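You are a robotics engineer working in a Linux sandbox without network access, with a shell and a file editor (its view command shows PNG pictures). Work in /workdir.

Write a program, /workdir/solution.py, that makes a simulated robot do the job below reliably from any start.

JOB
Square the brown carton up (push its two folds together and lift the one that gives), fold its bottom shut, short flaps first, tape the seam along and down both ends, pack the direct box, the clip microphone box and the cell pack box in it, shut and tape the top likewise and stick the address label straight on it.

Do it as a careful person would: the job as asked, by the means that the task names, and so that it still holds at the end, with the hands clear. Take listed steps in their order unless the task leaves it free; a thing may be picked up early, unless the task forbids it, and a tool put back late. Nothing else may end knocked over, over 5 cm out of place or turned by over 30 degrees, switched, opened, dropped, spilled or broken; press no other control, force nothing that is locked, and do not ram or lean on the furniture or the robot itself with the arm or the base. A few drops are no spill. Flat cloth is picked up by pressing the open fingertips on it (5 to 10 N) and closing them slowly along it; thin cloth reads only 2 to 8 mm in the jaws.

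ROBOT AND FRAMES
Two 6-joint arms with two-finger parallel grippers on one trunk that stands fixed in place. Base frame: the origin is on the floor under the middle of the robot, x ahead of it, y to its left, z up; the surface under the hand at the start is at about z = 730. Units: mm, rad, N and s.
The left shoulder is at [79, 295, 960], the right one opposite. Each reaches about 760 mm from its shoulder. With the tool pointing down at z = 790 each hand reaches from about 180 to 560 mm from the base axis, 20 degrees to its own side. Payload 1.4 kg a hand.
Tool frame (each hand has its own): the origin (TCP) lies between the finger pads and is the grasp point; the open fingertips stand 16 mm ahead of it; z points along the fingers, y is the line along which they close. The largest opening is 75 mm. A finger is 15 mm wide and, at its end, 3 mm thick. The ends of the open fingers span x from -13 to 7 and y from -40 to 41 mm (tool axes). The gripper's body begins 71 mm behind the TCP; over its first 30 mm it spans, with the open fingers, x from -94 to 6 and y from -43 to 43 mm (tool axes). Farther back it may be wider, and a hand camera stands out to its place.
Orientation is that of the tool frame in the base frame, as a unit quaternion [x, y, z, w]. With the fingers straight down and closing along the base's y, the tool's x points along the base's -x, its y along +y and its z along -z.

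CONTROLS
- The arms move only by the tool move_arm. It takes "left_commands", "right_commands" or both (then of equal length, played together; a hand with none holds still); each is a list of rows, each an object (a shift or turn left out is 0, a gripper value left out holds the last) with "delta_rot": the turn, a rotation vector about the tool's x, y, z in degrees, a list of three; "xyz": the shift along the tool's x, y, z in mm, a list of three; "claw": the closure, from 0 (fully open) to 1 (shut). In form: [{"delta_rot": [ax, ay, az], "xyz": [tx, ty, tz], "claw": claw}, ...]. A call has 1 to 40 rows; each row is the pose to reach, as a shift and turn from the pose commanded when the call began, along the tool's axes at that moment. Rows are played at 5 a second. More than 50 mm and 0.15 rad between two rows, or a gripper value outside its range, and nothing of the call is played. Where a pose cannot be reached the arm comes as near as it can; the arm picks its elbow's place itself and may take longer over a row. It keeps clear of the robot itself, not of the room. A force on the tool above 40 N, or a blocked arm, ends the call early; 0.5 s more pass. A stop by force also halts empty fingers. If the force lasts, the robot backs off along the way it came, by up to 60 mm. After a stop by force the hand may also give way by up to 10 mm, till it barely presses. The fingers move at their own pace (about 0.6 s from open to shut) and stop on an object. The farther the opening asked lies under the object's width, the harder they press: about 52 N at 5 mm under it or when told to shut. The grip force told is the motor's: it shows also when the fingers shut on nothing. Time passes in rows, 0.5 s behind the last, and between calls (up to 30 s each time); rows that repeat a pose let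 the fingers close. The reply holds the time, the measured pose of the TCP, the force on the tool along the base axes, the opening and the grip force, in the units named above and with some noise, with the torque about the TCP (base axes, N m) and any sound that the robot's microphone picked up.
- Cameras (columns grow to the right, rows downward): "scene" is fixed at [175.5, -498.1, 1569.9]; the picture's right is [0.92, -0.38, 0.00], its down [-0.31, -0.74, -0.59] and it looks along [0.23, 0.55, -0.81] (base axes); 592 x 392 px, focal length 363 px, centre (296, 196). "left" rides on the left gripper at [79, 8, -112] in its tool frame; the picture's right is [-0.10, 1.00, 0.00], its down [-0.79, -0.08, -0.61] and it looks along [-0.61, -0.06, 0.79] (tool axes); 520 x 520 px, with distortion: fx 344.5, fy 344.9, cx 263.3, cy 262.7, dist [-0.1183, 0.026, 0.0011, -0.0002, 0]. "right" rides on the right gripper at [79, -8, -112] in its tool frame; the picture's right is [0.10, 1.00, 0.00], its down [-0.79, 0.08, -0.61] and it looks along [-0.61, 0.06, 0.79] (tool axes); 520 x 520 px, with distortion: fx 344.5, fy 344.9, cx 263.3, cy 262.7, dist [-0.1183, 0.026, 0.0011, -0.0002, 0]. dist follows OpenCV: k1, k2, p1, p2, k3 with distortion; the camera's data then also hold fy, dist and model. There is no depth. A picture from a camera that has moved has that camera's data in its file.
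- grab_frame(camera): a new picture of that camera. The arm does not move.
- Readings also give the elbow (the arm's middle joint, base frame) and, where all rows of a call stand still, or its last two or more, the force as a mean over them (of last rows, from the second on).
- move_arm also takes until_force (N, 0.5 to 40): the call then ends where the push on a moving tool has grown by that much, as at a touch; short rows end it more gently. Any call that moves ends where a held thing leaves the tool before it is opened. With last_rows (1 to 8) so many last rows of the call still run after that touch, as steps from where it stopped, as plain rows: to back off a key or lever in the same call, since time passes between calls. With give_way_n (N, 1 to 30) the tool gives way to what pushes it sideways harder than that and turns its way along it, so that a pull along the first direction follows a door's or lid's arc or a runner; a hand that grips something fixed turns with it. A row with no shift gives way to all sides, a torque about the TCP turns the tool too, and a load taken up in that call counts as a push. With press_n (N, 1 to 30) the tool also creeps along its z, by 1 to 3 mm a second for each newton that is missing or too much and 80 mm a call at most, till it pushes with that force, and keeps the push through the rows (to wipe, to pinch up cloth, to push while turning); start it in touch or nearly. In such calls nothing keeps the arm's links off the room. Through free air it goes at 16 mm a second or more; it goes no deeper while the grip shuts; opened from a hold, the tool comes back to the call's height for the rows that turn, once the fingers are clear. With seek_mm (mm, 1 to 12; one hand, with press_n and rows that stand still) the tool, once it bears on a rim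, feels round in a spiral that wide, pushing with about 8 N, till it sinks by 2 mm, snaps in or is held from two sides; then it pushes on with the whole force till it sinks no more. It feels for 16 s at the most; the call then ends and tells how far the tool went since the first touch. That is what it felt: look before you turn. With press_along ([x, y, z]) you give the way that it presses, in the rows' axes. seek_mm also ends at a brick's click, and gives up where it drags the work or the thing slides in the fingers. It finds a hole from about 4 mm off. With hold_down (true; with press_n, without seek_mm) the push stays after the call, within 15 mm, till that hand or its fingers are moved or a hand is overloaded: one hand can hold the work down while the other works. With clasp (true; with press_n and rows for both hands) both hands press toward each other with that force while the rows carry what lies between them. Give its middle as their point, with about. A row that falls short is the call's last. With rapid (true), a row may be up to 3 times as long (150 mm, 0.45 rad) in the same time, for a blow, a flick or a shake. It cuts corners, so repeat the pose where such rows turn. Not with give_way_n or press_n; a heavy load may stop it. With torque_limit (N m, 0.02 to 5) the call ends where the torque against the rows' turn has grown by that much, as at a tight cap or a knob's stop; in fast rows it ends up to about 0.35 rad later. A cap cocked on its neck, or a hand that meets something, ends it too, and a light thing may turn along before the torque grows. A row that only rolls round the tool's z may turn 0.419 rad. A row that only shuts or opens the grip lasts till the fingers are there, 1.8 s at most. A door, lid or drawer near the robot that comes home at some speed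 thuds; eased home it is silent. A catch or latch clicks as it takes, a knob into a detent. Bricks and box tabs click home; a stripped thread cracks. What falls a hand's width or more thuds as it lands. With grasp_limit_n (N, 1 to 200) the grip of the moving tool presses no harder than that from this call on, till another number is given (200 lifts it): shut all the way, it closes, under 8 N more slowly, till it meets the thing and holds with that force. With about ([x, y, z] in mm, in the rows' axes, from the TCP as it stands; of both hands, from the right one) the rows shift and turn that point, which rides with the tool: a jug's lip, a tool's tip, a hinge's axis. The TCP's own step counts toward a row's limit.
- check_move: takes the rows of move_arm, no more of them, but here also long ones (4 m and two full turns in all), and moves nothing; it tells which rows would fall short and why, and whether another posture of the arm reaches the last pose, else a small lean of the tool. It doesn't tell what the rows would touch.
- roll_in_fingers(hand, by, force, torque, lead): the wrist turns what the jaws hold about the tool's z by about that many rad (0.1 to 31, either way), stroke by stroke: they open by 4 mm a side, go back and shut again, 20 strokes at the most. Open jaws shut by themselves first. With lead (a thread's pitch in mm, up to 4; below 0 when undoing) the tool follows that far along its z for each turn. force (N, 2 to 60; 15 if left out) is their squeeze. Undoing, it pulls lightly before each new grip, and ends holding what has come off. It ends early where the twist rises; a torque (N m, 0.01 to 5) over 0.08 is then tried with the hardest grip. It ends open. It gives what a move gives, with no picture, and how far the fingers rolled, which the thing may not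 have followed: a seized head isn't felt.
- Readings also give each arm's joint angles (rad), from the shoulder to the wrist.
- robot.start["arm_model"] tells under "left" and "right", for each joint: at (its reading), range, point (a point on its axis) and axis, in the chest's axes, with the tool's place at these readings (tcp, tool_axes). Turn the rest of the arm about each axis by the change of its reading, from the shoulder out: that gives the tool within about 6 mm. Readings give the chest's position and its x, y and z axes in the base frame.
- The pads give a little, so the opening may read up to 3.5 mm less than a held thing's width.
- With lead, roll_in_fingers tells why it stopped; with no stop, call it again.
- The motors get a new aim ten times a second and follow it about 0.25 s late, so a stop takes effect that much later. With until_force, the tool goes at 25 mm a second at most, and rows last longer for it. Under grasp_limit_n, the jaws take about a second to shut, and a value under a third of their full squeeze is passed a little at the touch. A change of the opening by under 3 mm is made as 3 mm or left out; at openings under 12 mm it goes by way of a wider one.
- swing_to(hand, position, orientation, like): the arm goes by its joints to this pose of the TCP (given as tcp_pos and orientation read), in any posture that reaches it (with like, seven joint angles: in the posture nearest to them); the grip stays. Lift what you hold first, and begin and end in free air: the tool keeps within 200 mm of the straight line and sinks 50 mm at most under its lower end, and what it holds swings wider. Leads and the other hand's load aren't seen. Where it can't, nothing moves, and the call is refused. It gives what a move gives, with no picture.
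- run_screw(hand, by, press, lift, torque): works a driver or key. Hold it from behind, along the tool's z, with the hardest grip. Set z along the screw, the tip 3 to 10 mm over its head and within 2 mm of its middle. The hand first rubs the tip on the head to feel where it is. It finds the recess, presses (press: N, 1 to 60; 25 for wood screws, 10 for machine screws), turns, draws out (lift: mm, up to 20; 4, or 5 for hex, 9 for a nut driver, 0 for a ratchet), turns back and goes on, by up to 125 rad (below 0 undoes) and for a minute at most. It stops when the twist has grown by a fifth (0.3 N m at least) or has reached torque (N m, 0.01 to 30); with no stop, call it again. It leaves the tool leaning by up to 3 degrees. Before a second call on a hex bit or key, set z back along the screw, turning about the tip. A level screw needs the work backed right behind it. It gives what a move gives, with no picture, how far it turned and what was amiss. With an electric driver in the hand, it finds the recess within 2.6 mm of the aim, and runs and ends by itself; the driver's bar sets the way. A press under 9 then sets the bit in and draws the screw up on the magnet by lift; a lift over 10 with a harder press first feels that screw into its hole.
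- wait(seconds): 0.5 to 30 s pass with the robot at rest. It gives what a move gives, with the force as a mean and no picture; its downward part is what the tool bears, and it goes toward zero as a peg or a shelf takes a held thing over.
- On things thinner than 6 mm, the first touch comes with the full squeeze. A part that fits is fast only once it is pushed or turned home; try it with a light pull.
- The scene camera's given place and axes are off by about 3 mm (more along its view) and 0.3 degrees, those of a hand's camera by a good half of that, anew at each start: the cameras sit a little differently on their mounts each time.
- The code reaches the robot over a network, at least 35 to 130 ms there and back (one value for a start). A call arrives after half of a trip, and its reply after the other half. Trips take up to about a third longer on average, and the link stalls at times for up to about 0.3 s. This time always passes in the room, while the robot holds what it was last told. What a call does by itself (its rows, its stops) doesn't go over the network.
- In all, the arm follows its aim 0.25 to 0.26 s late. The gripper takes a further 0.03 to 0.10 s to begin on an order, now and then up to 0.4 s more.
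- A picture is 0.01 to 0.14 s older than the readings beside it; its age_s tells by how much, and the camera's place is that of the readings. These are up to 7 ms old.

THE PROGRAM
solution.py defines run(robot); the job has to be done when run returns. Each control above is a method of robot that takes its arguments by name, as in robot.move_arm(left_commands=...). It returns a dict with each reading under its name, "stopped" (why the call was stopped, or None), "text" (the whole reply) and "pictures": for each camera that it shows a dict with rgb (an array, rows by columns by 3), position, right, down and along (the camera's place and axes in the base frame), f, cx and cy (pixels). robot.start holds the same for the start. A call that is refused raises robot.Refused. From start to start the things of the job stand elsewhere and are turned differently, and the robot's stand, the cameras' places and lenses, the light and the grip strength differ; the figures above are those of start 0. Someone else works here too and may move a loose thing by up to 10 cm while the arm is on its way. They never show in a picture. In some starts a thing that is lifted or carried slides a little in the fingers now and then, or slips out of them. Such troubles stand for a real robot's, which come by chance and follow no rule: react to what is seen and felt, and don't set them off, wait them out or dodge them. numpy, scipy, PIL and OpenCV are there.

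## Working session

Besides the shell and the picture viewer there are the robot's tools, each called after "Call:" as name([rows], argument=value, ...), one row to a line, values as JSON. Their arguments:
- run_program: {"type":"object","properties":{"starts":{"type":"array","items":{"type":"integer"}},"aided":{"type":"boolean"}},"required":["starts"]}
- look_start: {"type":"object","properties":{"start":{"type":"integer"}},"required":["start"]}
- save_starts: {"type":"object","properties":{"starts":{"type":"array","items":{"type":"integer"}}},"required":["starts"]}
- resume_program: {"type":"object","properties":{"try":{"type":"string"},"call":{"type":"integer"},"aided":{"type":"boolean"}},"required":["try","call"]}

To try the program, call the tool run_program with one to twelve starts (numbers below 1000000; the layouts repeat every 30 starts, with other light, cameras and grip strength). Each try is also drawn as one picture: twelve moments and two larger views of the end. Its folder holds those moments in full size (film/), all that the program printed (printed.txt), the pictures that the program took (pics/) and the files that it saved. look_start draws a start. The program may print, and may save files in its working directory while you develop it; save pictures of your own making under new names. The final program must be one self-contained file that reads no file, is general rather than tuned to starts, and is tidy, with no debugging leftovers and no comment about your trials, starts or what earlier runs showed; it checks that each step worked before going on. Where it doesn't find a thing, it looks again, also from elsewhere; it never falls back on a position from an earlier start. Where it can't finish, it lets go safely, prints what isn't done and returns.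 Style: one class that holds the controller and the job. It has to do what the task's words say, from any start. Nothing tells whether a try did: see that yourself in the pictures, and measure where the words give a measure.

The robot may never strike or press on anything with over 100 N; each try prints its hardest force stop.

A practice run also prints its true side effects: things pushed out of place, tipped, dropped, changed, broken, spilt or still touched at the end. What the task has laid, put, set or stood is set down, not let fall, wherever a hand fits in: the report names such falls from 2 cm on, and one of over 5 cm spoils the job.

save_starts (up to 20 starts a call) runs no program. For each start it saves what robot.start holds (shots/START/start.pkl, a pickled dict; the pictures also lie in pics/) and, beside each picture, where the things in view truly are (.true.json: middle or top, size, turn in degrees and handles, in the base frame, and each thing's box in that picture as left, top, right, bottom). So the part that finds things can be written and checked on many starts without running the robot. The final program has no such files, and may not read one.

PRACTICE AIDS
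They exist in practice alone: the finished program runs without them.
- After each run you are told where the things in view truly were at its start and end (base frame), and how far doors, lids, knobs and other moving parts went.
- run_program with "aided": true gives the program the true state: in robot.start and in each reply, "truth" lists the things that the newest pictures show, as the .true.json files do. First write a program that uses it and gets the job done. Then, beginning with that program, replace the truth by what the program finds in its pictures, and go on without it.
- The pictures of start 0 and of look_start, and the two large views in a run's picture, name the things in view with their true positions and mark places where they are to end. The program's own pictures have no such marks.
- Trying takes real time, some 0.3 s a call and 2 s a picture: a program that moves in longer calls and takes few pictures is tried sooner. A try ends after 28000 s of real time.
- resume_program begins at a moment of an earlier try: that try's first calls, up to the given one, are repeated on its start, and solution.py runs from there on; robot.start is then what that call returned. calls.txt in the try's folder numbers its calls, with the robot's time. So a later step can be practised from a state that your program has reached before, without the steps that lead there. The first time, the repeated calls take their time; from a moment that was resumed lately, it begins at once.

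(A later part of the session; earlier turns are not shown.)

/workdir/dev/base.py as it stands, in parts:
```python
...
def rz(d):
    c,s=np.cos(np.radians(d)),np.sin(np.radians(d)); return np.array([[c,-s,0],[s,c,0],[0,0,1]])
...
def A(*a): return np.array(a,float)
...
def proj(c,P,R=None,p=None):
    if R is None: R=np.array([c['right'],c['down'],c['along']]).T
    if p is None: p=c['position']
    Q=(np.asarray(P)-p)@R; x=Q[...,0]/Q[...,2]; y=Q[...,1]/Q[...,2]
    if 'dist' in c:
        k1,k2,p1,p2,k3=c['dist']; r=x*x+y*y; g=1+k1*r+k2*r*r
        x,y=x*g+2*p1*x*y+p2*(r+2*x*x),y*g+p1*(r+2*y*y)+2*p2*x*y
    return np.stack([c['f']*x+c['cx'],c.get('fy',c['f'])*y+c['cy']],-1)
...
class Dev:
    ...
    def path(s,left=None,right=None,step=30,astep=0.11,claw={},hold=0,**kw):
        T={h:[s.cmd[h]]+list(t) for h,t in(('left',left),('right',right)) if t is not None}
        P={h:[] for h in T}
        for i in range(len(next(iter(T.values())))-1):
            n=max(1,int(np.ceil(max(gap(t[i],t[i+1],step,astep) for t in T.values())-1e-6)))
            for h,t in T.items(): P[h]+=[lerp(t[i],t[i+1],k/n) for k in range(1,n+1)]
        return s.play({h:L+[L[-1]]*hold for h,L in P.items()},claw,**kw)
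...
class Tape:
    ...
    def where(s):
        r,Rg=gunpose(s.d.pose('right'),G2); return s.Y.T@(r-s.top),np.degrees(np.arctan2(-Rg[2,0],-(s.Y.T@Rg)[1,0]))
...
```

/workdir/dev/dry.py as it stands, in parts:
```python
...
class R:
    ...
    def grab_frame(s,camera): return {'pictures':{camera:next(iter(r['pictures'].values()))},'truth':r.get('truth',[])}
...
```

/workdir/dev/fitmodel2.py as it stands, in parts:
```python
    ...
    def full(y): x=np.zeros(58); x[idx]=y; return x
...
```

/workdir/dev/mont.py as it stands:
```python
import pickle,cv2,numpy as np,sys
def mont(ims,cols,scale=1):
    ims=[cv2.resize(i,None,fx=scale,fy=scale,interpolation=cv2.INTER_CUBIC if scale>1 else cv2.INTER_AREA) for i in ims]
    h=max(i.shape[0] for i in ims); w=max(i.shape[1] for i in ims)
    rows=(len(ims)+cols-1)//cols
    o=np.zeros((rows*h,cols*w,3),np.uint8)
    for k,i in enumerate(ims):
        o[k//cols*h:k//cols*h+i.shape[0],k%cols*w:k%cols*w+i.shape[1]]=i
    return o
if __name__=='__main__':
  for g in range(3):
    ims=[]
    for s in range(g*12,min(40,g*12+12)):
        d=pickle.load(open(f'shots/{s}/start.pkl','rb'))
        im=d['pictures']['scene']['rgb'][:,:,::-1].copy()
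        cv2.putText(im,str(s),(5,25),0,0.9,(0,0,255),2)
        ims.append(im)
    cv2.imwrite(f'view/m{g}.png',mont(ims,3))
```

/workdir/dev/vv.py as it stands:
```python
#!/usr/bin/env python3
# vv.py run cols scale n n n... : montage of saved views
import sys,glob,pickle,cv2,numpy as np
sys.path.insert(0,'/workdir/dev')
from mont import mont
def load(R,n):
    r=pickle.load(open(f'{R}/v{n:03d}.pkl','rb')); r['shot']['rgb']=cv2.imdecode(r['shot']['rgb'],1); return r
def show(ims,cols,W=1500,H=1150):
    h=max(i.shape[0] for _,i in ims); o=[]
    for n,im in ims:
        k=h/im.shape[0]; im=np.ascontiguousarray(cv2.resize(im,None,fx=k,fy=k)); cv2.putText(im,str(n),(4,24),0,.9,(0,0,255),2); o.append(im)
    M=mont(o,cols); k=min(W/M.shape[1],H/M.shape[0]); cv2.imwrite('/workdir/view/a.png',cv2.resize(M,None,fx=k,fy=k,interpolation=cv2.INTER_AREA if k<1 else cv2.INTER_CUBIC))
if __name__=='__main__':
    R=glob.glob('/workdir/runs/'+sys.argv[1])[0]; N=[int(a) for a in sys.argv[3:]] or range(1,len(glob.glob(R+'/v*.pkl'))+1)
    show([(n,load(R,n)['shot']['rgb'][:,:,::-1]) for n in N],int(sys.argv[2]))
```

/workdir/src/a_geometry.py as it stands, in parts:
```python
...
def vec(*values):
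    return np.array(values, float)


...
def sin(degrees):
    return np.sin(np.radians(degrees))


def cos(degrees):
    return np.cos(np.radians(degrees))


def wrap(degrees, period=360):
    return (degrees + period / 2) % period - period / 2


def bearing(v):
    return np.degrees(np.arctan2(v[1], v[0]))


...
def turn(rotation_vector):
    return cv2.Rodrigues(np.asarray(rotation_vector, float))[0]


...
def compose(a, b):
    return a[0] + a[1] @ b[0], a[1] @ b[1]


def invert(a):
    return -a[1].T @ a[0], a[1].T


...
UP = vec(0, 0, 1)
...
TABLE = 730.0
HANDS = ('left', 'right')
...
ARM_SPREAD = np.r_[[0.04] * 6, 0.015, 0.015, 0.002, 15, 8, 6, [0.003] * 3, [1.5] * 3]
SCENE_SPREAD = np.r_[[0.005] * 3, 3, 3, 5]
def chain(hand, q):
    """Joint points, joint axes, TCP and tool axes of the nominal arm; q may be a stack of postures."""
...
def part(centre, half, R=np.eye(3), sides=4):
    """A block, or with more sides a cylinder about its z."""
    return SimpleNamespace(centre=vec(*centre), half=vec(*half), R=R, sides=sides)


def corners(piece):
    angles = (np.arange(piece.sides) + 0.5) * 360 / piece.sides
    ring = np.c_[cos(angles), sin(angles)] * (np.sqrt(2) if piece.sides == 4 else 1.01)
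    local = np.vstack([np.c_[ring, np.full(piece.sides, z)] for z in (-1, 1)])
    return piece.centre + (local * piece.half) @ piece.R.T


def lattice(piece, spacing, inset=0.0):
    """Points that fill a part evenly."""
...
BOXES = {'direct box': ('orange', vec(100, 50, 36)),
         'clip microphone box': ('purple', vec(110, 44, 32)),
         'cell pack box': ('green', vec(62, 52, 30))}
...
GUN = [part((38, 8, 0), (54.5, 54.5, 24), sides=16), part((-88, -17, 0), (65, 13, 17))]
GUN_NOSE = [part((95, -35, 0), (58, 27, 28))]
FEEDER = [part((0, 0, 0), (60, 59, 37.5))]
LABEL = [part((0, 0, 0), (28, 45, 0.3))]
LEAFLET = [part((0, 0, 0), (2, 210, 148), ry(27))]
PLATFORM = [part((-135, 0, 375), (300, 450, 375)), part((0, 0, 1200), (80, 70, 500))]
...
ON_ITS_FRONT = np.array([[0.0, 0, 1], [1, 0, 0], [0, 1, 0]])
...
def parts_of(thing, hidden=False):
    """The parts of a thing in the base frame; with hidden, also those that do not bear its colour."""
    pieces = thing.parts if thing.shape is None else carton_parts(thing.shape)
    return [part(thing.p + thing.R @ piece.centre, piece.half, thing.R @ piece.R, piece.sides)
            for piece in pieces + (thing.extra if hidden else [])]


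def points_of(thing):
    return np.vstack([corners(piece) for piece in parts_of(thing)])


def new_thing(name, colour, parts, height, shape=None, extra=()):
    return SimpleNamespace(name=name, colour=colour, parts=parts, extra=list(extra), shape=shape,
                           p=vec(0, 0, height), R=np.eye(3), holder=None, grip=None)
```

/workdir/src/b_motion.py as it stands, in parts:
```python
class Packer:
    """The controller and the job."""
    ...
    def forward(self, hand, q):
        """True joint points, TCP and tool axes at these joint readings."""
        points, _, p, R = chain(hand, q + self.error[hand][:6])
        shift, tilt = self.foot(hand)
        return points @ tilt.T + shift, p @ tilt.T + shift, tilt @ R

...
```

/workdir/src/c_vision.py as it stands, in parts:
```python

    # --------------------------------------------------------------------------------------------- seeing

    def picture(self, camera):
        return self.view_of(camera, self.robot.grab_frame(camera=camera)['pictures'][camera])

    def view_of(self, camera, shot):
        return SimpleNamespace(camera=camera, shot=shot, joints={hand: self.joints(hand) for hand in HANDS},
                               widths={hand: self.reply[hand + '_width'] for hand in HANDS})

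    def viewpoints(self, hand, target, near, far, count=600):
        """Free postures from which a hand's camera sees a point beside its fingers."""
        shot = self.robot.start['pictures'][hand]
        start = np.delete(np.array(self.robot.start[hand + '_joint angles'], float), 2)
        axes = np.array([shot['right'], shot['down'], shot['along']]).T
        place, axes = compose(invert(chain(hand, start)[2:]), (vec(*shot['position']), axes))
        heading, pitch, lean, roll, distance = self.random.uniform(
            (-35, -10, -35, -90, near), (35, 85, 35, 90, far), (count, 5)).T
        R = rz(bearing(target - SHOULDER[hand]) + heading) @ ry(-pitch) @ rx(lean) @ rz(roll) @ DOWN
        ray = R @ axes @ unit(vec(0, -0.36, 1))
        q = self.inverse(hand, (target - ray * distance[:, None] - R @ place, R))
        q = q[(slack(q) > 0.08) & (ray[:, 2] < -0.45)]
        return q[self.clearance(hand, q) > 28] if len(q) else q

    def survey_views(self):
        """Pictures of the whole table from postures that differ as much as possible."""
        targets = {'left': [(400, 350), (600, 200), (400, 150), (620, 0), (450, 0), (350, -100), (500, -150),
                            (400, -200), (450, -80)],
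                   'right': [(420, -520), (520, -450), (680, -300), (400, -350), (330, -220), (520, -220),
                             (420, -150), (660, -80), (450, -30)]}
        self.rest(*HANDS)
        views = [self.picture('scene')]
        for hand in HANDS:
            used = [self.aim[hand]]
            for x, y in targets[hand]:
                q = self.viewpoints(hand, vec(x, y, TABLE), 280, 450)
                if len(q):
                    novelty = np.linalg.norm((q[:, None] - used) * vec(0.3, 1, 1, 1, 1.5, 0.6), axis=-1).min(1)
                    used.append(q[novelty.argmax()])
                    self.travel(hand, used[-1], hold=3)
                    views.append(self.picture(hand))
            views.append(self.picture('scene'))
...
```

View /workdir/view/a.png

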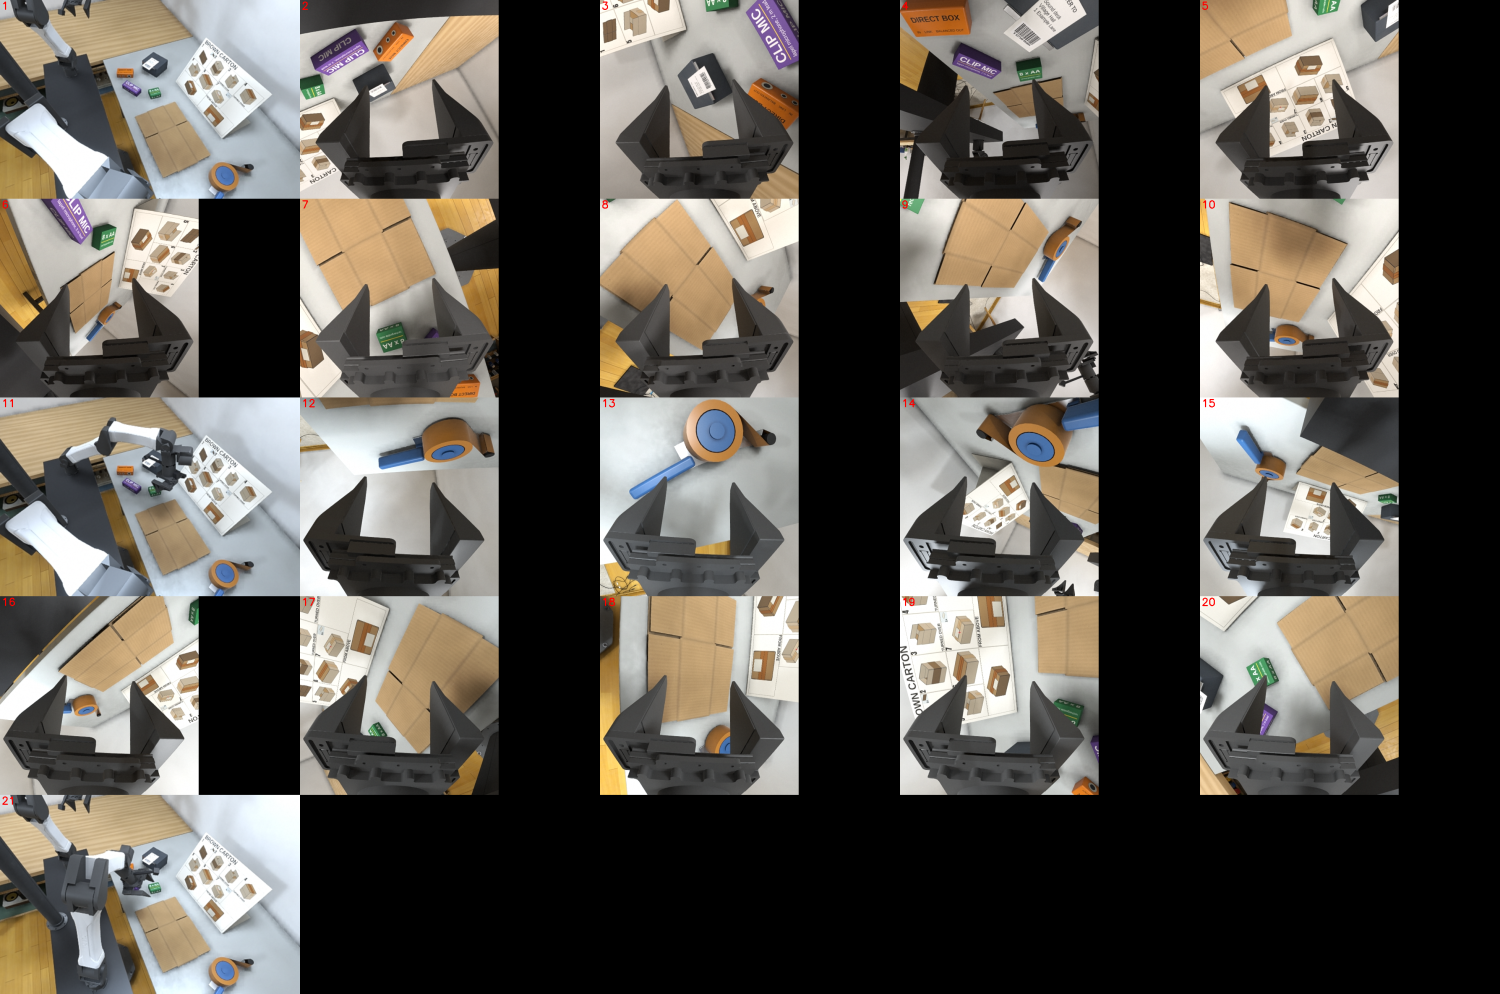

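```bash
cd /workdir && python3 - <<'EOF'
import sys; sys.path.insert(0,'dev')
from vv import *
ims=[]
for s,N in((22,(1,2,14)),(2,(1,3,14)),(12,(1,5,19))):
    for n in N: ims.append((f'{s}/{n}',load(f'runs/068_start{s}',n)['shot']['rgb'][:,:,::-1]))
show(ims,3)
EOF
```

```text
(no output)
```

View /workdir/view/a.png

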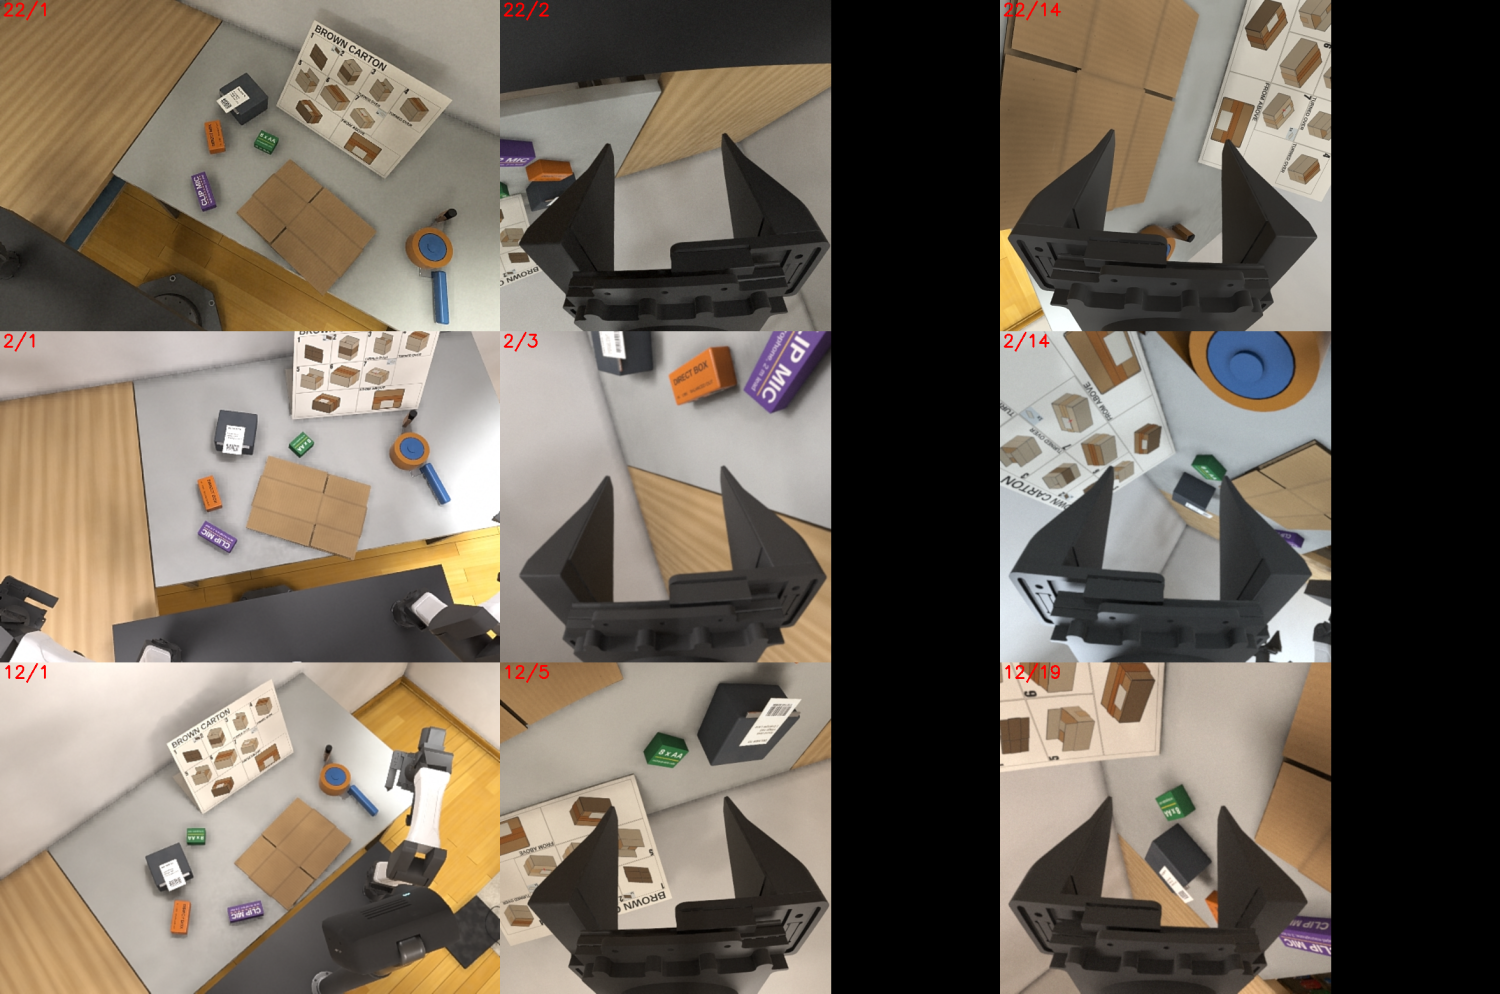

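```bash
cd /workdir && python3 - <<'EOF'
import sys,pickle,numpy as np,cv2,json; sys.path.insert(0,'dev')
from base import proj,rz,A
L=pickle.load(open('dev/layouts.pkl','rb'))
np.set_printoptions(suppress=True,precision=2,linewidth=200)
def wb(rgb):
    x=rgb[::4,::4].reshape(-1,3).astype(float); x=x[(x.max(1)<250)&(x.min(1)>60)]; g=np.ones(3)
    for lim in(.25,.15,.08):
        y=x/g; s=1-y.min(1)/y.max(1); m=np.median(x[s<lim],0); g=m/m.mean()
    return rgb/m,m
out={}
for s in range(40):
    c=pickle.load(open(f'shots/{s}/start.pkl','rb'))['pictures']['scene']; im,m=wb(c['rgb']); T=L[s%30]
    out.setdefault('grey',[]).append(np.r_[m/m.mean(),m.mean()])
    hsv=cv2.cvtColor(im.astype('f4'),cv2.COLOR_RGB2HSV)
    for t in json.load(open(f'shots/{s}/pics/000_scene.true.json'))['things']:
        n=t['name']
        if 'box' not in t: continue
        if n in('direct box','clip microphone box','cell pack box','label feeder','address label'): P=[A(*t['centre'])+rz(t['yaw'])@(A(u,v,.5)*t['size']) for u in np.linspace(-.4,.4,7) for v in np.linspace(-.4,.4,7)]
        elif n=='brown carton back wall': P=[A(*t['centre'])+A(u,v,2) for u in np.linspace(-50,50,7) for v in np.linspace(-50,50,7)]
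        elif n=='blue tape gun':
            P=[A(*t['centre'])+rz(t['yaw'])@A(u,-17,17) for u in np.linspace(-140,-40,20)]
        else: continue
        px=proj(c,np.array(P)).round().astype(int); ok=(px>=0).all(1)&(px[:,0]<592)&(px[:,1]<392)
        if ok.mean()<.9: continue
        v=hsv[px[ok,1],px[ok,0]]
        if n not in('label feeder','address label'): v=v[v[:,1]>.2]
        if len(v)>len(P)/2: out.setdefault(n,[]).append(np.r_[np.median(v,0),s])
for n,v in out.items():
    v=np.array(v); print(n,len(v)); print(np.percentile(v,[0,8,50,92,100],axis=0)[:,:4].T[:(4 if n=='grey' else 3)])
EOF
```

```text
grey 40
[[  0.95   0.97   1.     1.05   1.1 ]
 [  0.99   0.99   1.     1.02   1.03]
 [  0.91   0.93   0.99   1.03   1.04]
 [125.33 144.   165.5  178.63 198.33]]
cell pack box 32
[[125.94 133.59 137.31 139.15 139.8 ]
 [  0.34   0.36   0.42   0.46   0.47]
 [  0.58   0.62   0.7    0.78   0.85]]
address label 40
[[ 12.83  29.22 215.61 258.86 323.04]
 [  0.01   0.01   0.02   0.08   0.1 ]
 [  0.46   1.25   1.48   1.56   1.61]]
label feeder 17
[[211.56 213.26 217.68 222.77 225.64]
 [  0.04   0.06   0.11   0.14   0.14]
 [  0.43   0.46   0.53   0.59   0.64]]
brown carton back wall 28
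[[30.85 31.26 32.42 33.51 34.01]
 [ 0.39  0.39  0.4   0.42  0.42]
 [ 0.71  0.8   0.94  1.03  1.06]]
direct box 35
[[19.46 22.22 25.1  27.41 28.66]
 [ 0.39  0.52  0.73  0.83  0.86]
 [ 0.96  1.08  1.22  1.32  1.34]]
clip microphone box 26
[[262.3  263.6  265.17 266.4  269.86]
 [  0.28   0.31   0.39   0.44   0.46]
 [  0.58   0.68   0.81   0.92   0.94]]
blue tape gun 5
[[215.05 215.22 215.77 216.42 216.55]
 [  0.49   0.5    0.55   0.62   0.62]
 [  0.98   0.99   1.04   1.29   1.35]]
```

```bash
cd /workdir && cat > src/a_pictures.py <<'EOF'


# --------------------------------------------------------------------------------------------- pictures

# Hue, its tolerance, and the least and most saturation of each colour.
COLOURS = {'brown': (32, 13, 0.19, 0.66), 'orange': (24, 11, 0.49, 2), 'purple': (265, 28, 0.17, 2),
           'green': (137, 40, 0.17, 2), 'blue': (215, 22, 0.3, 2)}


def ramp(x, middle, width):
    return np.clip((x - middle) / width + 0.5, 0, 1)


def project(view, points):
    local = (points - view.p) @ view.R
    return local[..., :2] / np.maximum(local[..., 2:], 1.0) * view.f + view.c


def sample(image, pixels):
    """Image values at pixel places of any shape; NaN outside."""
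    flat = np.clip(pixels.reshape(-1, 2), -9, 9999).astype(np.float32)
    rows = np.resize(flat, (len(flat) // 512 + 1, 512, 2))
    values = cv2.remap(image, rows, None, cv2.INTER_LINEAR, borderValue=np.nan)
    return values.ravel()[:len(flat)].reshape(pixels.shape[:-1])


def paint(mask, view, points):
    """Fills the outline of some points; gives the indices of its corners, or none if it is behind the camera."""
    if ((points - view.p) @ view.R[:, 2]).min() < 15:
        return []
    pixels = project(view, points).astype(np.float32)
    hull = cv2.convexHull(pixels, returnPoints=False)[:, 0]
    cv2.fillConvexPoly(mask, (pixels[hull] * 8).round().astype(np.int32), 1, shift=3)
    return hull


def tint(view, colour):
    """How much each pixel has a colour, and a measure that falls evenly across that colour's edges."""
    if colour not in view.tints:
        hue, saturation, value = cv2.split(view.hsv)
        if colour in COLOURS:
            middle, span, least, most = COLOURS[colour]
            share = (ramp(span, np.abs(wrap(hue - middle)), 0.4 * span) * ramp(saturation, least, 0.12)
                     * ramp(most, saturation, 0.12))
            view.tints[colour] = share, saturation * np.sqrt(value)
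        elif colour == 'gun':
            view.tints[colour] = np.maximum(tint(view, 'orange')[0], tint(view, 'blue')[0]), tint(view, 'blue')[1]
        elif colour == 'dark':
            view.tints[colour] = ramp(0.7, value, 0.15) * ramp(0.4, saturation, 0.1), -value
        elif colour == 'pale':
            view.tints[colour] = ramp(value, 0.6, 0.15) * ramp(0.17, saturation, 0.1), -saturation
        else:
            fine = np.abs(cv2.GaussianBlur(value, (0, 0), 0.8) - cv2.GaussianBlur(value, (0, 0), 2.5))
            busy = cv2.blur(ramp(fine, 0.035, 0.03), (9, 9) if view.camera == 'scene' else (21, 21))
            view.tints[colour] = ramp(busy, 0.2, 0.3), value
    return view.tints[colour]


def outline(view, thing, spacing=7):
    """Places on a thing's outline: two corners of the thing, the share between them, pixel and outward normal."""
    mask = np.zeros(view.hidden.shape, np.uint8)
    points, edges, first = [], [], 0
    for piece in parts_of(thing):
        points.append(corners(piece))
        hull = paint(mask, view, points[-1])
        edges += [(first + a, first + b) for a, b in zip(hull, np.roll(hull, -1))]
        first += len(points[-1])
    points = np.vstack(points)
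    a, b = np.array(edges, int).reshape(-1, 2).T
    along = project(view, points[b]) - project(view, points[a])
    length = np.linalg.norm(along, axis=1)
    counts = np.where(length > 4, np.clip(length / spacing, 1, 80), 0).astype(int)
    edge = np.repeat(np.arange(len(a)), counts)
    share = ((np.arange(len(edge)) - (np.cumsum(counts) - counts)[edge] + 0.5) / counts[edge])[:, None]
    a, b, normal = a[edge], b[edge], along[edge, ::-1] * (1, -1) / length[edge, None]
    pixel = project(view, points[a] * (1 - share) + points[b] * share)
    keep = sample(mask.astype(np.float32), pixel + 2 * normal) < 0.3
    return a[keep], b[keep], share[keep], pixel[keep], normal[keep]


def edge_offsets(share, level, pixel, normal, reach):
    """How far out along each normal a colour ends; NaN where it does not."""
    k = 2 + reach // 12
    offsets = np.arange(-reach - k, reach + k + 1)
    line = pixel[:, None] + offsets[:, None] * normal[:, None]
    means = np.lib.stride_tricks.sliding_window_view(sample(share, line), k, axis=1).mean(-1)
    drop = np.nan_to_num(means[:, :-k - 1] - means[:, k + 1:])
    best = (drop * (1 - 0.4 * (offsets[k:-k] / reach) ** 2)).argmax(1)
    rows = np.arange(len(pixel))
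    near = np.nan_to_num(sample(level, line)[rows[:, None], best[:, None] + k + np.arange(-2, 3)])
    fall = np.maximum(-np.diff(near), 1e-6) ** 2
    found = offsets[best + k] + fall @ np.arange(-1.5, 2) / fall.sum(1)
    return np.where(drop[rows, best] > 0.45, found, np.nan)
EOF
python3 - <<'EOF'
s=open('/workdir/src/c_vision.py').read()
tail=s[s.index('    def viewpoints'):]
head='''
    # --------------------------------------------------------------------------------------------- seeing

    def picture(self, camera):
        return self.view_of(camera, self.robot.grab_frame(camera=camera)['pictures'][camera])

    def view_of(self, camera, shot):
        """A picture without distortion, balanced on the grey of the table, and all that tells where it was taken."""
        rgb, f, c = shot['rgb'], vec(shot['f'], shot.get('fy', shot['f'])), vec(shot['cx'], shot['cy'])
        if 'dist' in shot:
            rgb = cv2.undistort(rgb, np.array([[f[0], 0, c[0]], [0, f[1], c[1]], [0, 0, 1]]), vec(*shot['dist']))
        given = vec(*shot['position']), np.array([shot['right'], shot['down'], shot['along']]).T
        view = SimpleNamespace(camera=camera, f=f, c=c, given=given, tints={}, hidden=np.zeros(rgb.shape[:2], np.uint8),
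                               joints={hand: self.joints(hand) for hand in HANDS},
                               widths={hand: self.reply[hand + '_width'] for hand in HANDS})
        self.place_camera(view)
        self.mask_robot(view)
        rgb = cv2.GaussianBlur(rgb.astype(np.float32), (0, 0), 0.6)
        rows, columns = np.nonzero(view.hidden[::4, ::4] == 0)
        rays = np.c_[(4 * np.c_[columns, rows] - c) / f, np.ones(len(rows))] @ view.R.T
        ground = view.p + rays * (view.p[2] - TABLE) / np.maximum(-rays[:, 2:], 1e-3)
        pixels = rgb[4 * rows, 4 * columns] + 1
        weight = np.where((np.abs(ground[:, :2] - (450, -100)) < (220, 520)).all(1), 1, 0.05) * (pixels.min(1) > 55)
        grey = np.ones(3)
        for limit in (0.25, 0.15, 0.08):
            neutral = weight * ((pixels / grey).min(1) > (1 - limit) * (pixels / grey).max(1)) + 1e-9
            grey = np.average(pixels, 0, neutral)
        view.hsv = cv2.cvtColor((rgb / grey).astype(np.float32), cv2.COLOR_RGB2HSV)
        return view

    def place_camera(self, view):
        error, pose = self.error[view.camera][-6:], view.given
        if view.camera in HANDS:
            q = view.joints[view.camera]
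            pose = compose(self.forward(view.camera, q)[1:], compose(invert(chain(view.camera, q)[2:]), pose))
        view.p, view.R = compose(pose, (error[3:], turn(error[:3])))

    def mask_robot(self, view):
        view.hidden[:] = 0
        for hand in HANDS:
            q, half = view.joints[hand], view.widths[hand] / 2
            balls = self.balls(hand, q, 2 * half, load=None)
            _, p, R = self.forward(hand, q)
            for side in (-1, 1):
                finger = [(x, side * y, z) for xs, ys, z in (((7, -10), (half - 1, half + 5), 17),
                                                             ((7, -94), (half - 1, half + 40), -62))
                          for x in xs for y in ys]
                paint(view.hidden, view, p + np.array(finger) @ R.T)
            if hand == view.camera:
                view.hidden[int(view.c[1] + 0.3 * view.f[1]):] = 1
                balls = balls[:9]
            depth = (balls[:, :3] - view.p) @ view.R[:, 2]
            for ball, distance in zip(balls[depth > 30], depth[depth > 30]):
                centre = project(view, ball[:3])
                if np.abs(centre - view.c).max() < 900:
                    radius = (ball[3] + 8) * view.f[0] / distance * np.linalg.norm(ball[:3] - view.p) / distance
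                    cv2.circle(view.hidden, tuple(int(v) for v in centre), int(radius), 1, -1)
        view.hidden[:] = cv2.dilate(view.hidden, np.ones((7, 7), np.uint8))

    def evidence(self, view, thing):
        """The thing's colour in a picture; NaN where the robot or a nearer thing is in the way."""
        hidden = np.zeros_like(view.hidden)
        distance = np.linalg.norm(thing.p - view.p)
        for other in self.things.values():
            nearer = np.linalg.norm(other.p - view.p) < distance and points_of(other)[:, 2].max() > TABLE + 20
            if other.name != thing.name and (nearer or thing.colour == 'pale') and thing.name != 'label':
                for piece in parts_of(other, hidden=True):
                    paint(hidden, view, corners(piece))
        hidden = cv2.dilate(hidden, np.ones((3, 3), np.uint8)) | view.hidden
        return np.where(hidden, np.nan, tint(view, thing.colour)[0]).astype(np.float32)

    def search(self, thing, views, low, high, yaws, step):
        """Puts a thing on the table where the pictures best show it, within a range of x, y and added yaw."""
        pieces = parts_of(thing)
        spacing = np.sqrt(sum(np.prod(np.sort(2 * piece.half)[1:]) for piece in pieces) / 70)
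        inside = np.vstack([lattice(piece, spacing, 4) for piece in pieces]) - thing.p
        rim = cv2.convexHull(inside[:, :2].astype(np.float32))[:, 0]
        rim = np.vstack([np.linspace(a, b, 2 + int(np.linalg.norm(a - b) / spacing))[1:]
                         for a, b in zip(rim, np.roll(rim, 1, 0))])
        rim *= 1 + (15 + step) / np.linalg.norm(rim, axis=1)[:, None]
        probes = np.vstack([inside, np.c_[rim, np.full(len(rim), TABLE - thing.p[2])]])
        shares = [self.evidence(view, thing) for view in views]

        def mean_share(points):
            values = np.array([sample(share, project(view, points)) for view, share in zip(views, shares)])
            return np.nansum(values, 0), np.isfinite(values).sum(0)

        places = np.array([(x, y, thing.p[2]) for x in np.arange(low[0], high[0] + 1, step)
                           for y in np.arange(low[1], high[1] + 1, step)])
        total, count = mean_share(places[:, None] + inside[::len(inside) // 12 + 1])
        places = places[np.argsort(-total.sum(1) / (count.sum(1) + 3))[:500]]
        scores = []
        for yaw in yaws:
            total, count = mean_share(places[:, None] + probes @ rz(yaw).T)
            inner, outer = slice(len(inside)), slice(len(inside), None)
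            scores.append(total[:, inner].sum(1) / (count[:, inner].sum(1) + 0.15 * len(inside))
                          - 0.6 * (total[:, outer].sum(1) + 1) / (count[:, outer].sum(1) + 3))
        yaw, place = np.unravel_index(np.argmax(scores), np.shape(scores))
        thing.p, thing.R = places[place], rz(yaws[yaw]) @ thing.R
        return np.max(scores)

    def stand(self, thing):
        """Lowers or lifts a thing onto the table."""
        thing.p = thing.p + (TABLE - points_of(thing)[:, 2].min()) * UP

    def fit(self, things, views, reaches, bend=None, calibrate=False, spread=(40, 40, 15)):
        """Moves things till their outlines lie on the edges in the pictures, which are sought within each reach.

        A thing slides and turns on the table, or between the pads that hold it. bend gives the spread of the
        carton's angles. With calibrate the errors of arms and cameras are fitted too. Each thing is told the share
        of its visible outline that matches, and the doubt in mm that is left of its place.
        """
        before = [copy.copy(thing) for thing in things]
        bend = np.zeros(9) if bend is None else np.asarray(bend, float)
        spreads = [np.r_[spread, bend if thing.shape is not None else []] for thing in things]
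        spreads += [ARM_SPREAD, ARM_SPREAD, SCENE_SPREAD] if calibrate else []
        cuts, sigma = np.cumsum([len(s) for s in spreads])[:-1], np.concatenate(spreads)
        x, free = np.zeros(len(sigma)), np.flatnonzero(sigma)
        if calibrate:
            x[cuts[-3]:] = np.concatenate([self.error[camera] for camera in HANDS + ('scene',)]) / sigma[cuts[-3]:]

        def adopt(values):
            values = np.split(values * sigma, cuts)
            for thing, old, change in zip(things, before, values):
                plane = np.roll(self.pose(thing.holder)[1], 1, 1) if thing.holder else np.eye(3)
                thing.p, thing.R = old.p + plane[:, :2] @ change[:2], turn(plane[:, 2] * np.radians(change[2])) @ old.R
                if thing.shape is not None:
                    thing.shape = old.shape + change[3:]
                    self.stand(thing)
            if calibrate:
                self.error = dict(zip(HANDS + ('scene',), values[-3:]))
                for view in views:
                    self.place_camera(view)

        def misses(values):
            adopt(values)
            points = [points_of(thing) for thing in things]
            return np.concatenate([np.zeros(0)] + [
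                ((project(view, points[k][a] * (1 - share) + points[k][b] * share) - target) * normal).sum(1)
                for k, view, a, b, share, target, normal in matches])

        for reach in reaches:
            matches, visible = [], np.zeros(len(things))
            for (k, thing), view in itertools.product(enumerate(things), views):
                a, b, share, pixel, normal = outline(view, thing, 4 if view.camera == 'scene' else 8)
                if len(a):
                    colour = self.evidence(view, thing)
                    visible[k] += np.isfinite(sample(colour, pixel - 2 * normal) + sample(colour, pixel + 2 * normal)).sum()
                    offset = edge_offsets(colour, tint(view, thing.colour)[1], pixel, normal,
                                          reach if view.camera in HANDS else max(3, reach // 3))
                    target, good = pixel + offset[:, None] * normal, np.isfinite(offset)
                    matches.append((k, view, a[good], b[good], share[good], target[good], normal[good]))
            miss = misses(x)
            slope = np.array([misses(x + 0.01 * np.eye(len(x))[i]) - miss for i in free]).T / 0.01
            change = np.zeros(len(free))
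            for scale in np.geomspace(reach / 1.5, max(0.8, reach / 8), 8):
                weighted = slope.T / (1 + ((miss + slope @ change) / scale) ** 2) ** 2 / max(2, reach / 3) ** 2
                information = weighted @ slope + np.eye(len(free))
                change = -np.linalg.solve(information, weighted @ miss + x[free])
            x[free] += change
            miss = misses(x)
        owner = np.concatenate([np.zeros(0)] + [np.full(len(match[2]), match[0]) for match in matches])
        doubt = np.zeros(len(x))
        doubt[free] = np.sqrt(np.diag(np.linalg.inv(information))) * sigma[free]
        for k, (thing, own) in enumerate(zip(things, np.split(doubt, cuts))):
            thing.match = (np.abs(miss[owner == k]) < 2).sum() / (visible[k] + 3)
            thing.doubt = np.linalg.norm(own[:3])
            if thing.holder:
                thing.grip = compose(invert(self.pose(thing.holder)), (thing.p, thing.R))

    def slot_side(self, views):
        """Above 0 if the flat carton's upper flaps part on the side where they should."""
        carton, darkness = self.things['carton'], np.zeros(2)
        for view, (k, x) in itertools.product(views, enumerate((30, -30))):
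            strip = np.array([[(x + dx, 6, z) for dx in range(-12, 13, 2)] for z in (-110, -90, -70, 70, 90, 110)])
            value = np.where(view.hidden, np.nan, view.hsv[..., 2]).astype(np.float32)
            value = sample(value, project(view, carton.p + strip @ carton.R.T))
            darkness[k] += np.nansum(np.maximum(0.85 - value.min(1) / np.median(value, 1), 0))
        return darkness[0] - darkness[1]

    def recognise(self, views):
        """Finds all things in the survey's pictures, and with them the errors of the arms and cameras."""
        scene = [view for view in views if view.camera == 'scene']
        carton = new_thing('carton', 'brown', [], TABLE, np.r_[2.0, np.zeros(8)])
        carton.R = ON_ITS_FRONT
        self.stand(carton)
        wanted = [(carton, 180, 10, 15), (new_thing('gun', 'gun', GUN, TABLE + 29, extra=GUN_NOSE), 360, 10, 12)]
        wanted += [(new_thing(name, colour, [part((0, 0, 0), size / 2)], TABLE + size[2] / 2), 180, 15, 8)
                   for name, (colour, size) in BOXES.items()]
        wanted.append((new_thing('feeder', 'dark', FEEDER, TABLE + 37.5), 90, 15, 12))

        def find(thing, period, turn_step, step, pictures, least):
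            if self.search(thing, pictures, (200, -750), (900, 480), np.arange(0, period, turn_step), step) > least:
                self.things[thing.name] = thing

        self.things = {}
        for entry in wanted:
            find(*entry, scene, 0.45)
        if 'carton' not in self.things:
            find(*wanted[0], views, 0)
        self.fit(list(self.things.values()), scene, (24, 12, 6))
        self.fit(list(self.things.values()), views, (48, 36, 24, 12), calibrate=True, spread=(5, 5, 3))
        for view in views:
            self.mask_robot(view)
        for entry in wanted:
            if entry[0].name not in self.things or entry[0].match < 0.3:
                find(*entry, views, 0.2)
        if self.slot_side(views) < 0:
            carton.R = rz(180) @ carton.R
        self.fit(list(self.things.values()), views, (12, 6, 4, 3), calibrate=True)
        self.find_fittings(views)

    def find_fittings(self, views):
        """Finds the table's near left corner, the leaflet and the side on which the label leaves its feeder."""
        self.table = new_thing('table', 'pale', [part((250, -450, 0), (250, 450, 0.1))], TABLE)
        self.search(self.table, views, (100, 200), (450, 750), np.arange(-24, 25, 4), 20)
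        self.fit([self.table], views, (36, 18, 9, 4))
        leaflet = new_thing('leaflet', 'print', LEAFLET, TABLE + 133)
        self.search(leaflet, views, (600, -600), (1050, 200), np.arange(-32, 33, 8), 25)
        self.search(leaflet, views, leaflet.p - 30, leaflet.p + 30, np.arange(-6, 7, 2), 6)
        self.things['leaflet'] = leaflet
        if 'feeder' in self.things:
            feeder = self.things['feeder']
            whiteness = [self.label_share(views, rz(yaw) @ feeder.R) for yaw in range(0, 360, 90)]
            feeder.R = rz(90 * np.argmax(whiteness)) @ feeder.R

    def label_share(self, views, R):
        """How pale the place is where the label lies on a feeder that has these axes."""
        points = self.things['feeder'].p + (lattice(LABEL[0], 8, 6) + LABEL_ON_FEEDER) @ R.T
        points = points[np.linalg.norm(points - self.things['feeder'].p, axis=1) < 68]
        values = np.array([sample(np.where(view.hidden, np.nan, tint(view, 'pale')[0]).astype(np.float32),
                                  project(view, points)) for view in views])
        return np.nansum(values) / (np.isfinite(values).sum() + 1)

'''
open('/workdir/src/c_vision.py','w').write(head+tail)
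s=open('/workdir/src/a_geometry.py').read()
s=s.replace("LEAFLET = [","LABEL_ON_FEEDER = vec(0, -38, 37.5)\nLEAFLET = [").replace("holder=None, grip=None)","holder=None, grip=None, match=0.0, doubt=np.inf)")
open('/workdir/src/a_geometry.py','w').write(s)
EOF
cat > dev/off.py <<'EOF'
# offline helpers: load the source and saved views
import sys,glob,pickle,cv2,numpy as np,time,copy
sys.path.insert(0,'/workdir/dev')
from vv import load,show
exec(compile(''.join(open(f).read() for f in sorted(glob.glob('/workdir/src/*.py'))),'/workdir/job_all.py','exec'))
open('/workdir/job_all.py','w').write(''.join(open(f).read() for f in sorted(glob.glob('/workdir/src/*.py'))))
np.set_printoptions(suppress=True,linewidth=200,precision=1)
def packer(R):
    class Rb: start=pickle.load(open(R+'/start.pkl','rb'))
    return Packer(Rb)
def views(P,R,N):
    V=[];T={}
    for n in N:
        r=load(R,n); P.reply=r['reply']; v=P.view_of(r['camera'],r['shot']); v.n=n; v.rec=r; V.append(v); T.update(r['truth'])
    return V,T
def draw(P,v,things=None,colour=None):
    im=cv2.cvtColor(v.hsv,cv2.COLOR_HSV2BGR); im=np.clip(im*170,0,255)
    if colour: im=.3*im+tint(v,colour)[0][...,None]*170
    im[v.hidden>0]=im[v.hidden>0]*.6+(60,0,0); im=cv2.resize(im.astype('u1'),None,fx=2,fy=2)
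    for t in (things if things is not None else list(P.things.values())+([P.table] if P.table else [])):
        for p in outline(v,t,4)[3]: cv2.circle(im,tuple(int(a) for a in (p*2+.5)*8),8,(0,0,255),-1,shift=3)
    return im
NAMES={'gun':'blue tape gun','feeder':'label feeder','leaflet':'carton leaflet',**{n:n for n in BOXES}}
def carton_truth(T):
    a=90
    for n,f in(('left wall',lambda v:v),('right wall',lambda v:v),('back wall',lambda v:180-v)):
        if 'brown carton '+n in T: a=f(T['brown carton '+n]['now'])
    e=vec(-cos(a),sin(a),0); W={'front':-70*e,'back':70*e,'left':vec(100,0,0),'right':vec(-100,0,0)}; M=[];Q=[]
    for w,m in W.items():
        t=T.get('brown carton' if w=='front' else f'brown carton {w} wall')
        if t: M.append(m+{'front':vec(0,-2,0),'back':vec(0,2,0),'left':2*np.cross(e,UP),'right':-2*np.cross(e,UP)}[w]); Q.append(t['centre'])
        for end,sg in(('top',1),('bottom',-1)):
            t=T.get(f'brown carton {w} {end} flap')
            if t: M.append(m+{'front':vec(0,-2,0),'back':vec(0,2,0),'left':2*np.cross(e,UP),'right':-2*np.cross(e,UP)}[w]+vec(0,0,sg*(51 if w in('front','back') else 47))); Q.append(t['pivot'])
    M=np.array(M);Q=np.array(Q,float)
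    if len(M)<3: return None
    R=Rotation.align_vectors(Q-Q.mean(0),M-M.mean(0))[0].as_matrix(); return Q.mean(0)-R@M.mean(0),R,a
EOF
cat > dev/o1.py <<'EOF'
from off import *
def one(R):
    P=packer(R); t=time.process_time(); V,T=views(P,R,range(1,22) if len(glob.glob(R+'/v*.pkl'))>21 else range(1,len(glob.glob(R+'/v*.pkl'))+1)); P.recognise(V)
    o=f"{R.split('_')[-1][5:]:>3} {time.process_time()-t:.0f}s"
    c=carton_truth(T); k=P.things['carton']; o+=f" C{(k.p-c[0])[:2]}{wrap(bearing(k.R[:,0])-bearing(c[1][:,0])):.1f}/{k.match:.2f}"
    for n,tn in NAMES.items():
        k=P.things.get(n)
        if not k: o+=f' {n[:2]} MISSING'; continue
        if tn not in T: o+=f' {n[:2]} ?'; continue
        o+=f" {n[:2]}{(k.p-T[tn]['centre'])[:2].round()}{wrap(bearing(k.R[:,0])-T[tn]['yaw']-90*(n=='leaflet'),180 if n in BOXES else 360):.0f}/{k.match:.1f}"
    o+=f" T{P.table.p[:2].round()}{bearing(P.table.R[:,0]):.0f}/{P.table.match:.1f}"
    if len(sys.argv)>2 and sys.argv[2]!='-': show([(n,draw(P,V[int(n)-1])) for n in sys.argv[2:]],3)
    if len(sys.argv)>2:
        for h in HANDS: e=P.error[h]; o+=f"\n   {h[0]} dq{np.degrees(e[:6])} b{np.degrees(e[6:9])}{e[9:12]} c{np.degrees(e[12:15])}{e[15:]}"
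    pickle.dump((P.error,P.things,P.table,T),open(R+'/survey.pkl','wb'))
    return ' '.join(o.replace('. ',' ').replace('.]',']').replace('[ ','[').split(' ')).replace('  ',' ').replace('0.','.')
if __name__=='__main__':
    from multiprocessing import Pool
    RR=sorted(glob.glob('/workdir/runs/'+sys.argv[1]),key=lambda r:int(r.split('start')[-1]))
    for o in (map(one,RR) if len(RR)==1 else Pool(2).imap(one,RR)): print(o,flush=True)
EOF
export OMP_NUM_THREADS=1 OPENBLAS_NUM_THREADS=1; python3 dev/o1.py '068_*' - && python3 dev/o1.py 068_start0 1 3 10 13 17 20 >/dev/null
```

```text
 0 11s C[-3.7 3.4]-.3/.91 gu[-4 3]1/.5 fe[4 11]-1/.6 le[-42 -1]-1/.0 di[-2 9]1/.8 cl[-3 9]-0/.9 ce[-4 6]-1/.9 T[247 307]-11/.1
  l dq[.6 1 .4 .8 1.8 2.1] b[.2 -1.2 -0 ][2.1 6.1 -.5] c[-.1 .1 -0 ][1.3 1.4 -5.8]
  r dq[.5 .3 -.9 -2.8 1.3 2.9] b[.2 .3 0 ][-2.4 -.8  2.6] c[-0  .1 .1][1.7 .5 -3.2]
 2 11s C[3.4 -.6].1/.92 gu[3 -2]3/.6 fe[4 1]1/.7 le[-33  5]1/.0 di[3 3]0/.7 cl[4 2]1/.8 ce[5 -0]0/.9 T[251 347]-0/.4
  l dq[.3 .2 -.7 -2.4 .7 1 ] b[.3 0 -0 ][-9.6 2.1 -1.7] c[-0  .2 .1][1.7 .3 -1.1]
  r dq[-.6 .4 .3 -1 -2 -1.3] b[-0 -.6 -0 ][1.3 -3.5 -1.7] c[-0 -0 -.1][.7 .3 -2.5]
 12 10s C[.1 -3.7]-.4/.90 gu[0 -7]3/.6 fe[0 -2]1/.5 le[-37  1]-2/.0 di[1 0]-0/.8 cl[0 -1]-1/.9 ce[1 -4]0/.9 T[198 392]0/.4
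  l dq[.5 1.1 -.2 -3.3 .1 2.8] b[.1 -.6 -0 ][-12.3  5.1  2.1] c[-.1 .1 0 ][-.7 -.3 -4.9]
  r dq[-.4 .8 .8 .4 .4 2.7] b[.2 -.1 -0 ][7.2 -3.2 4.8] c[-.1 0  0 ][1.3 1.4 -1.4]
 22 12s C[-.5 -2.5].2/.92 gu[0 -4]3/.7 fe[-4 -3]-0/.6 le[-49 -28]0/.0 di[1 1]-0/.9 cl[-1 -1]1/.9 ce[1 -0]1/.9 T[399 302]-2/.2
  l dq[0  1.2 -.2 -6.6 1.4 1 ] b[.2 -.3 -0 ][-27.8 -.5  6.5] c[-.1 .1 0 ][.9 .4 -2.5]
  r dq[-.4 .5 1.2 1.6 -.9 0 ] b[-.1 -.8 -0 ][13.7 -3.3 .2] c[-.3 -.1 0 ][-1.3 2.4 -1.6]
```

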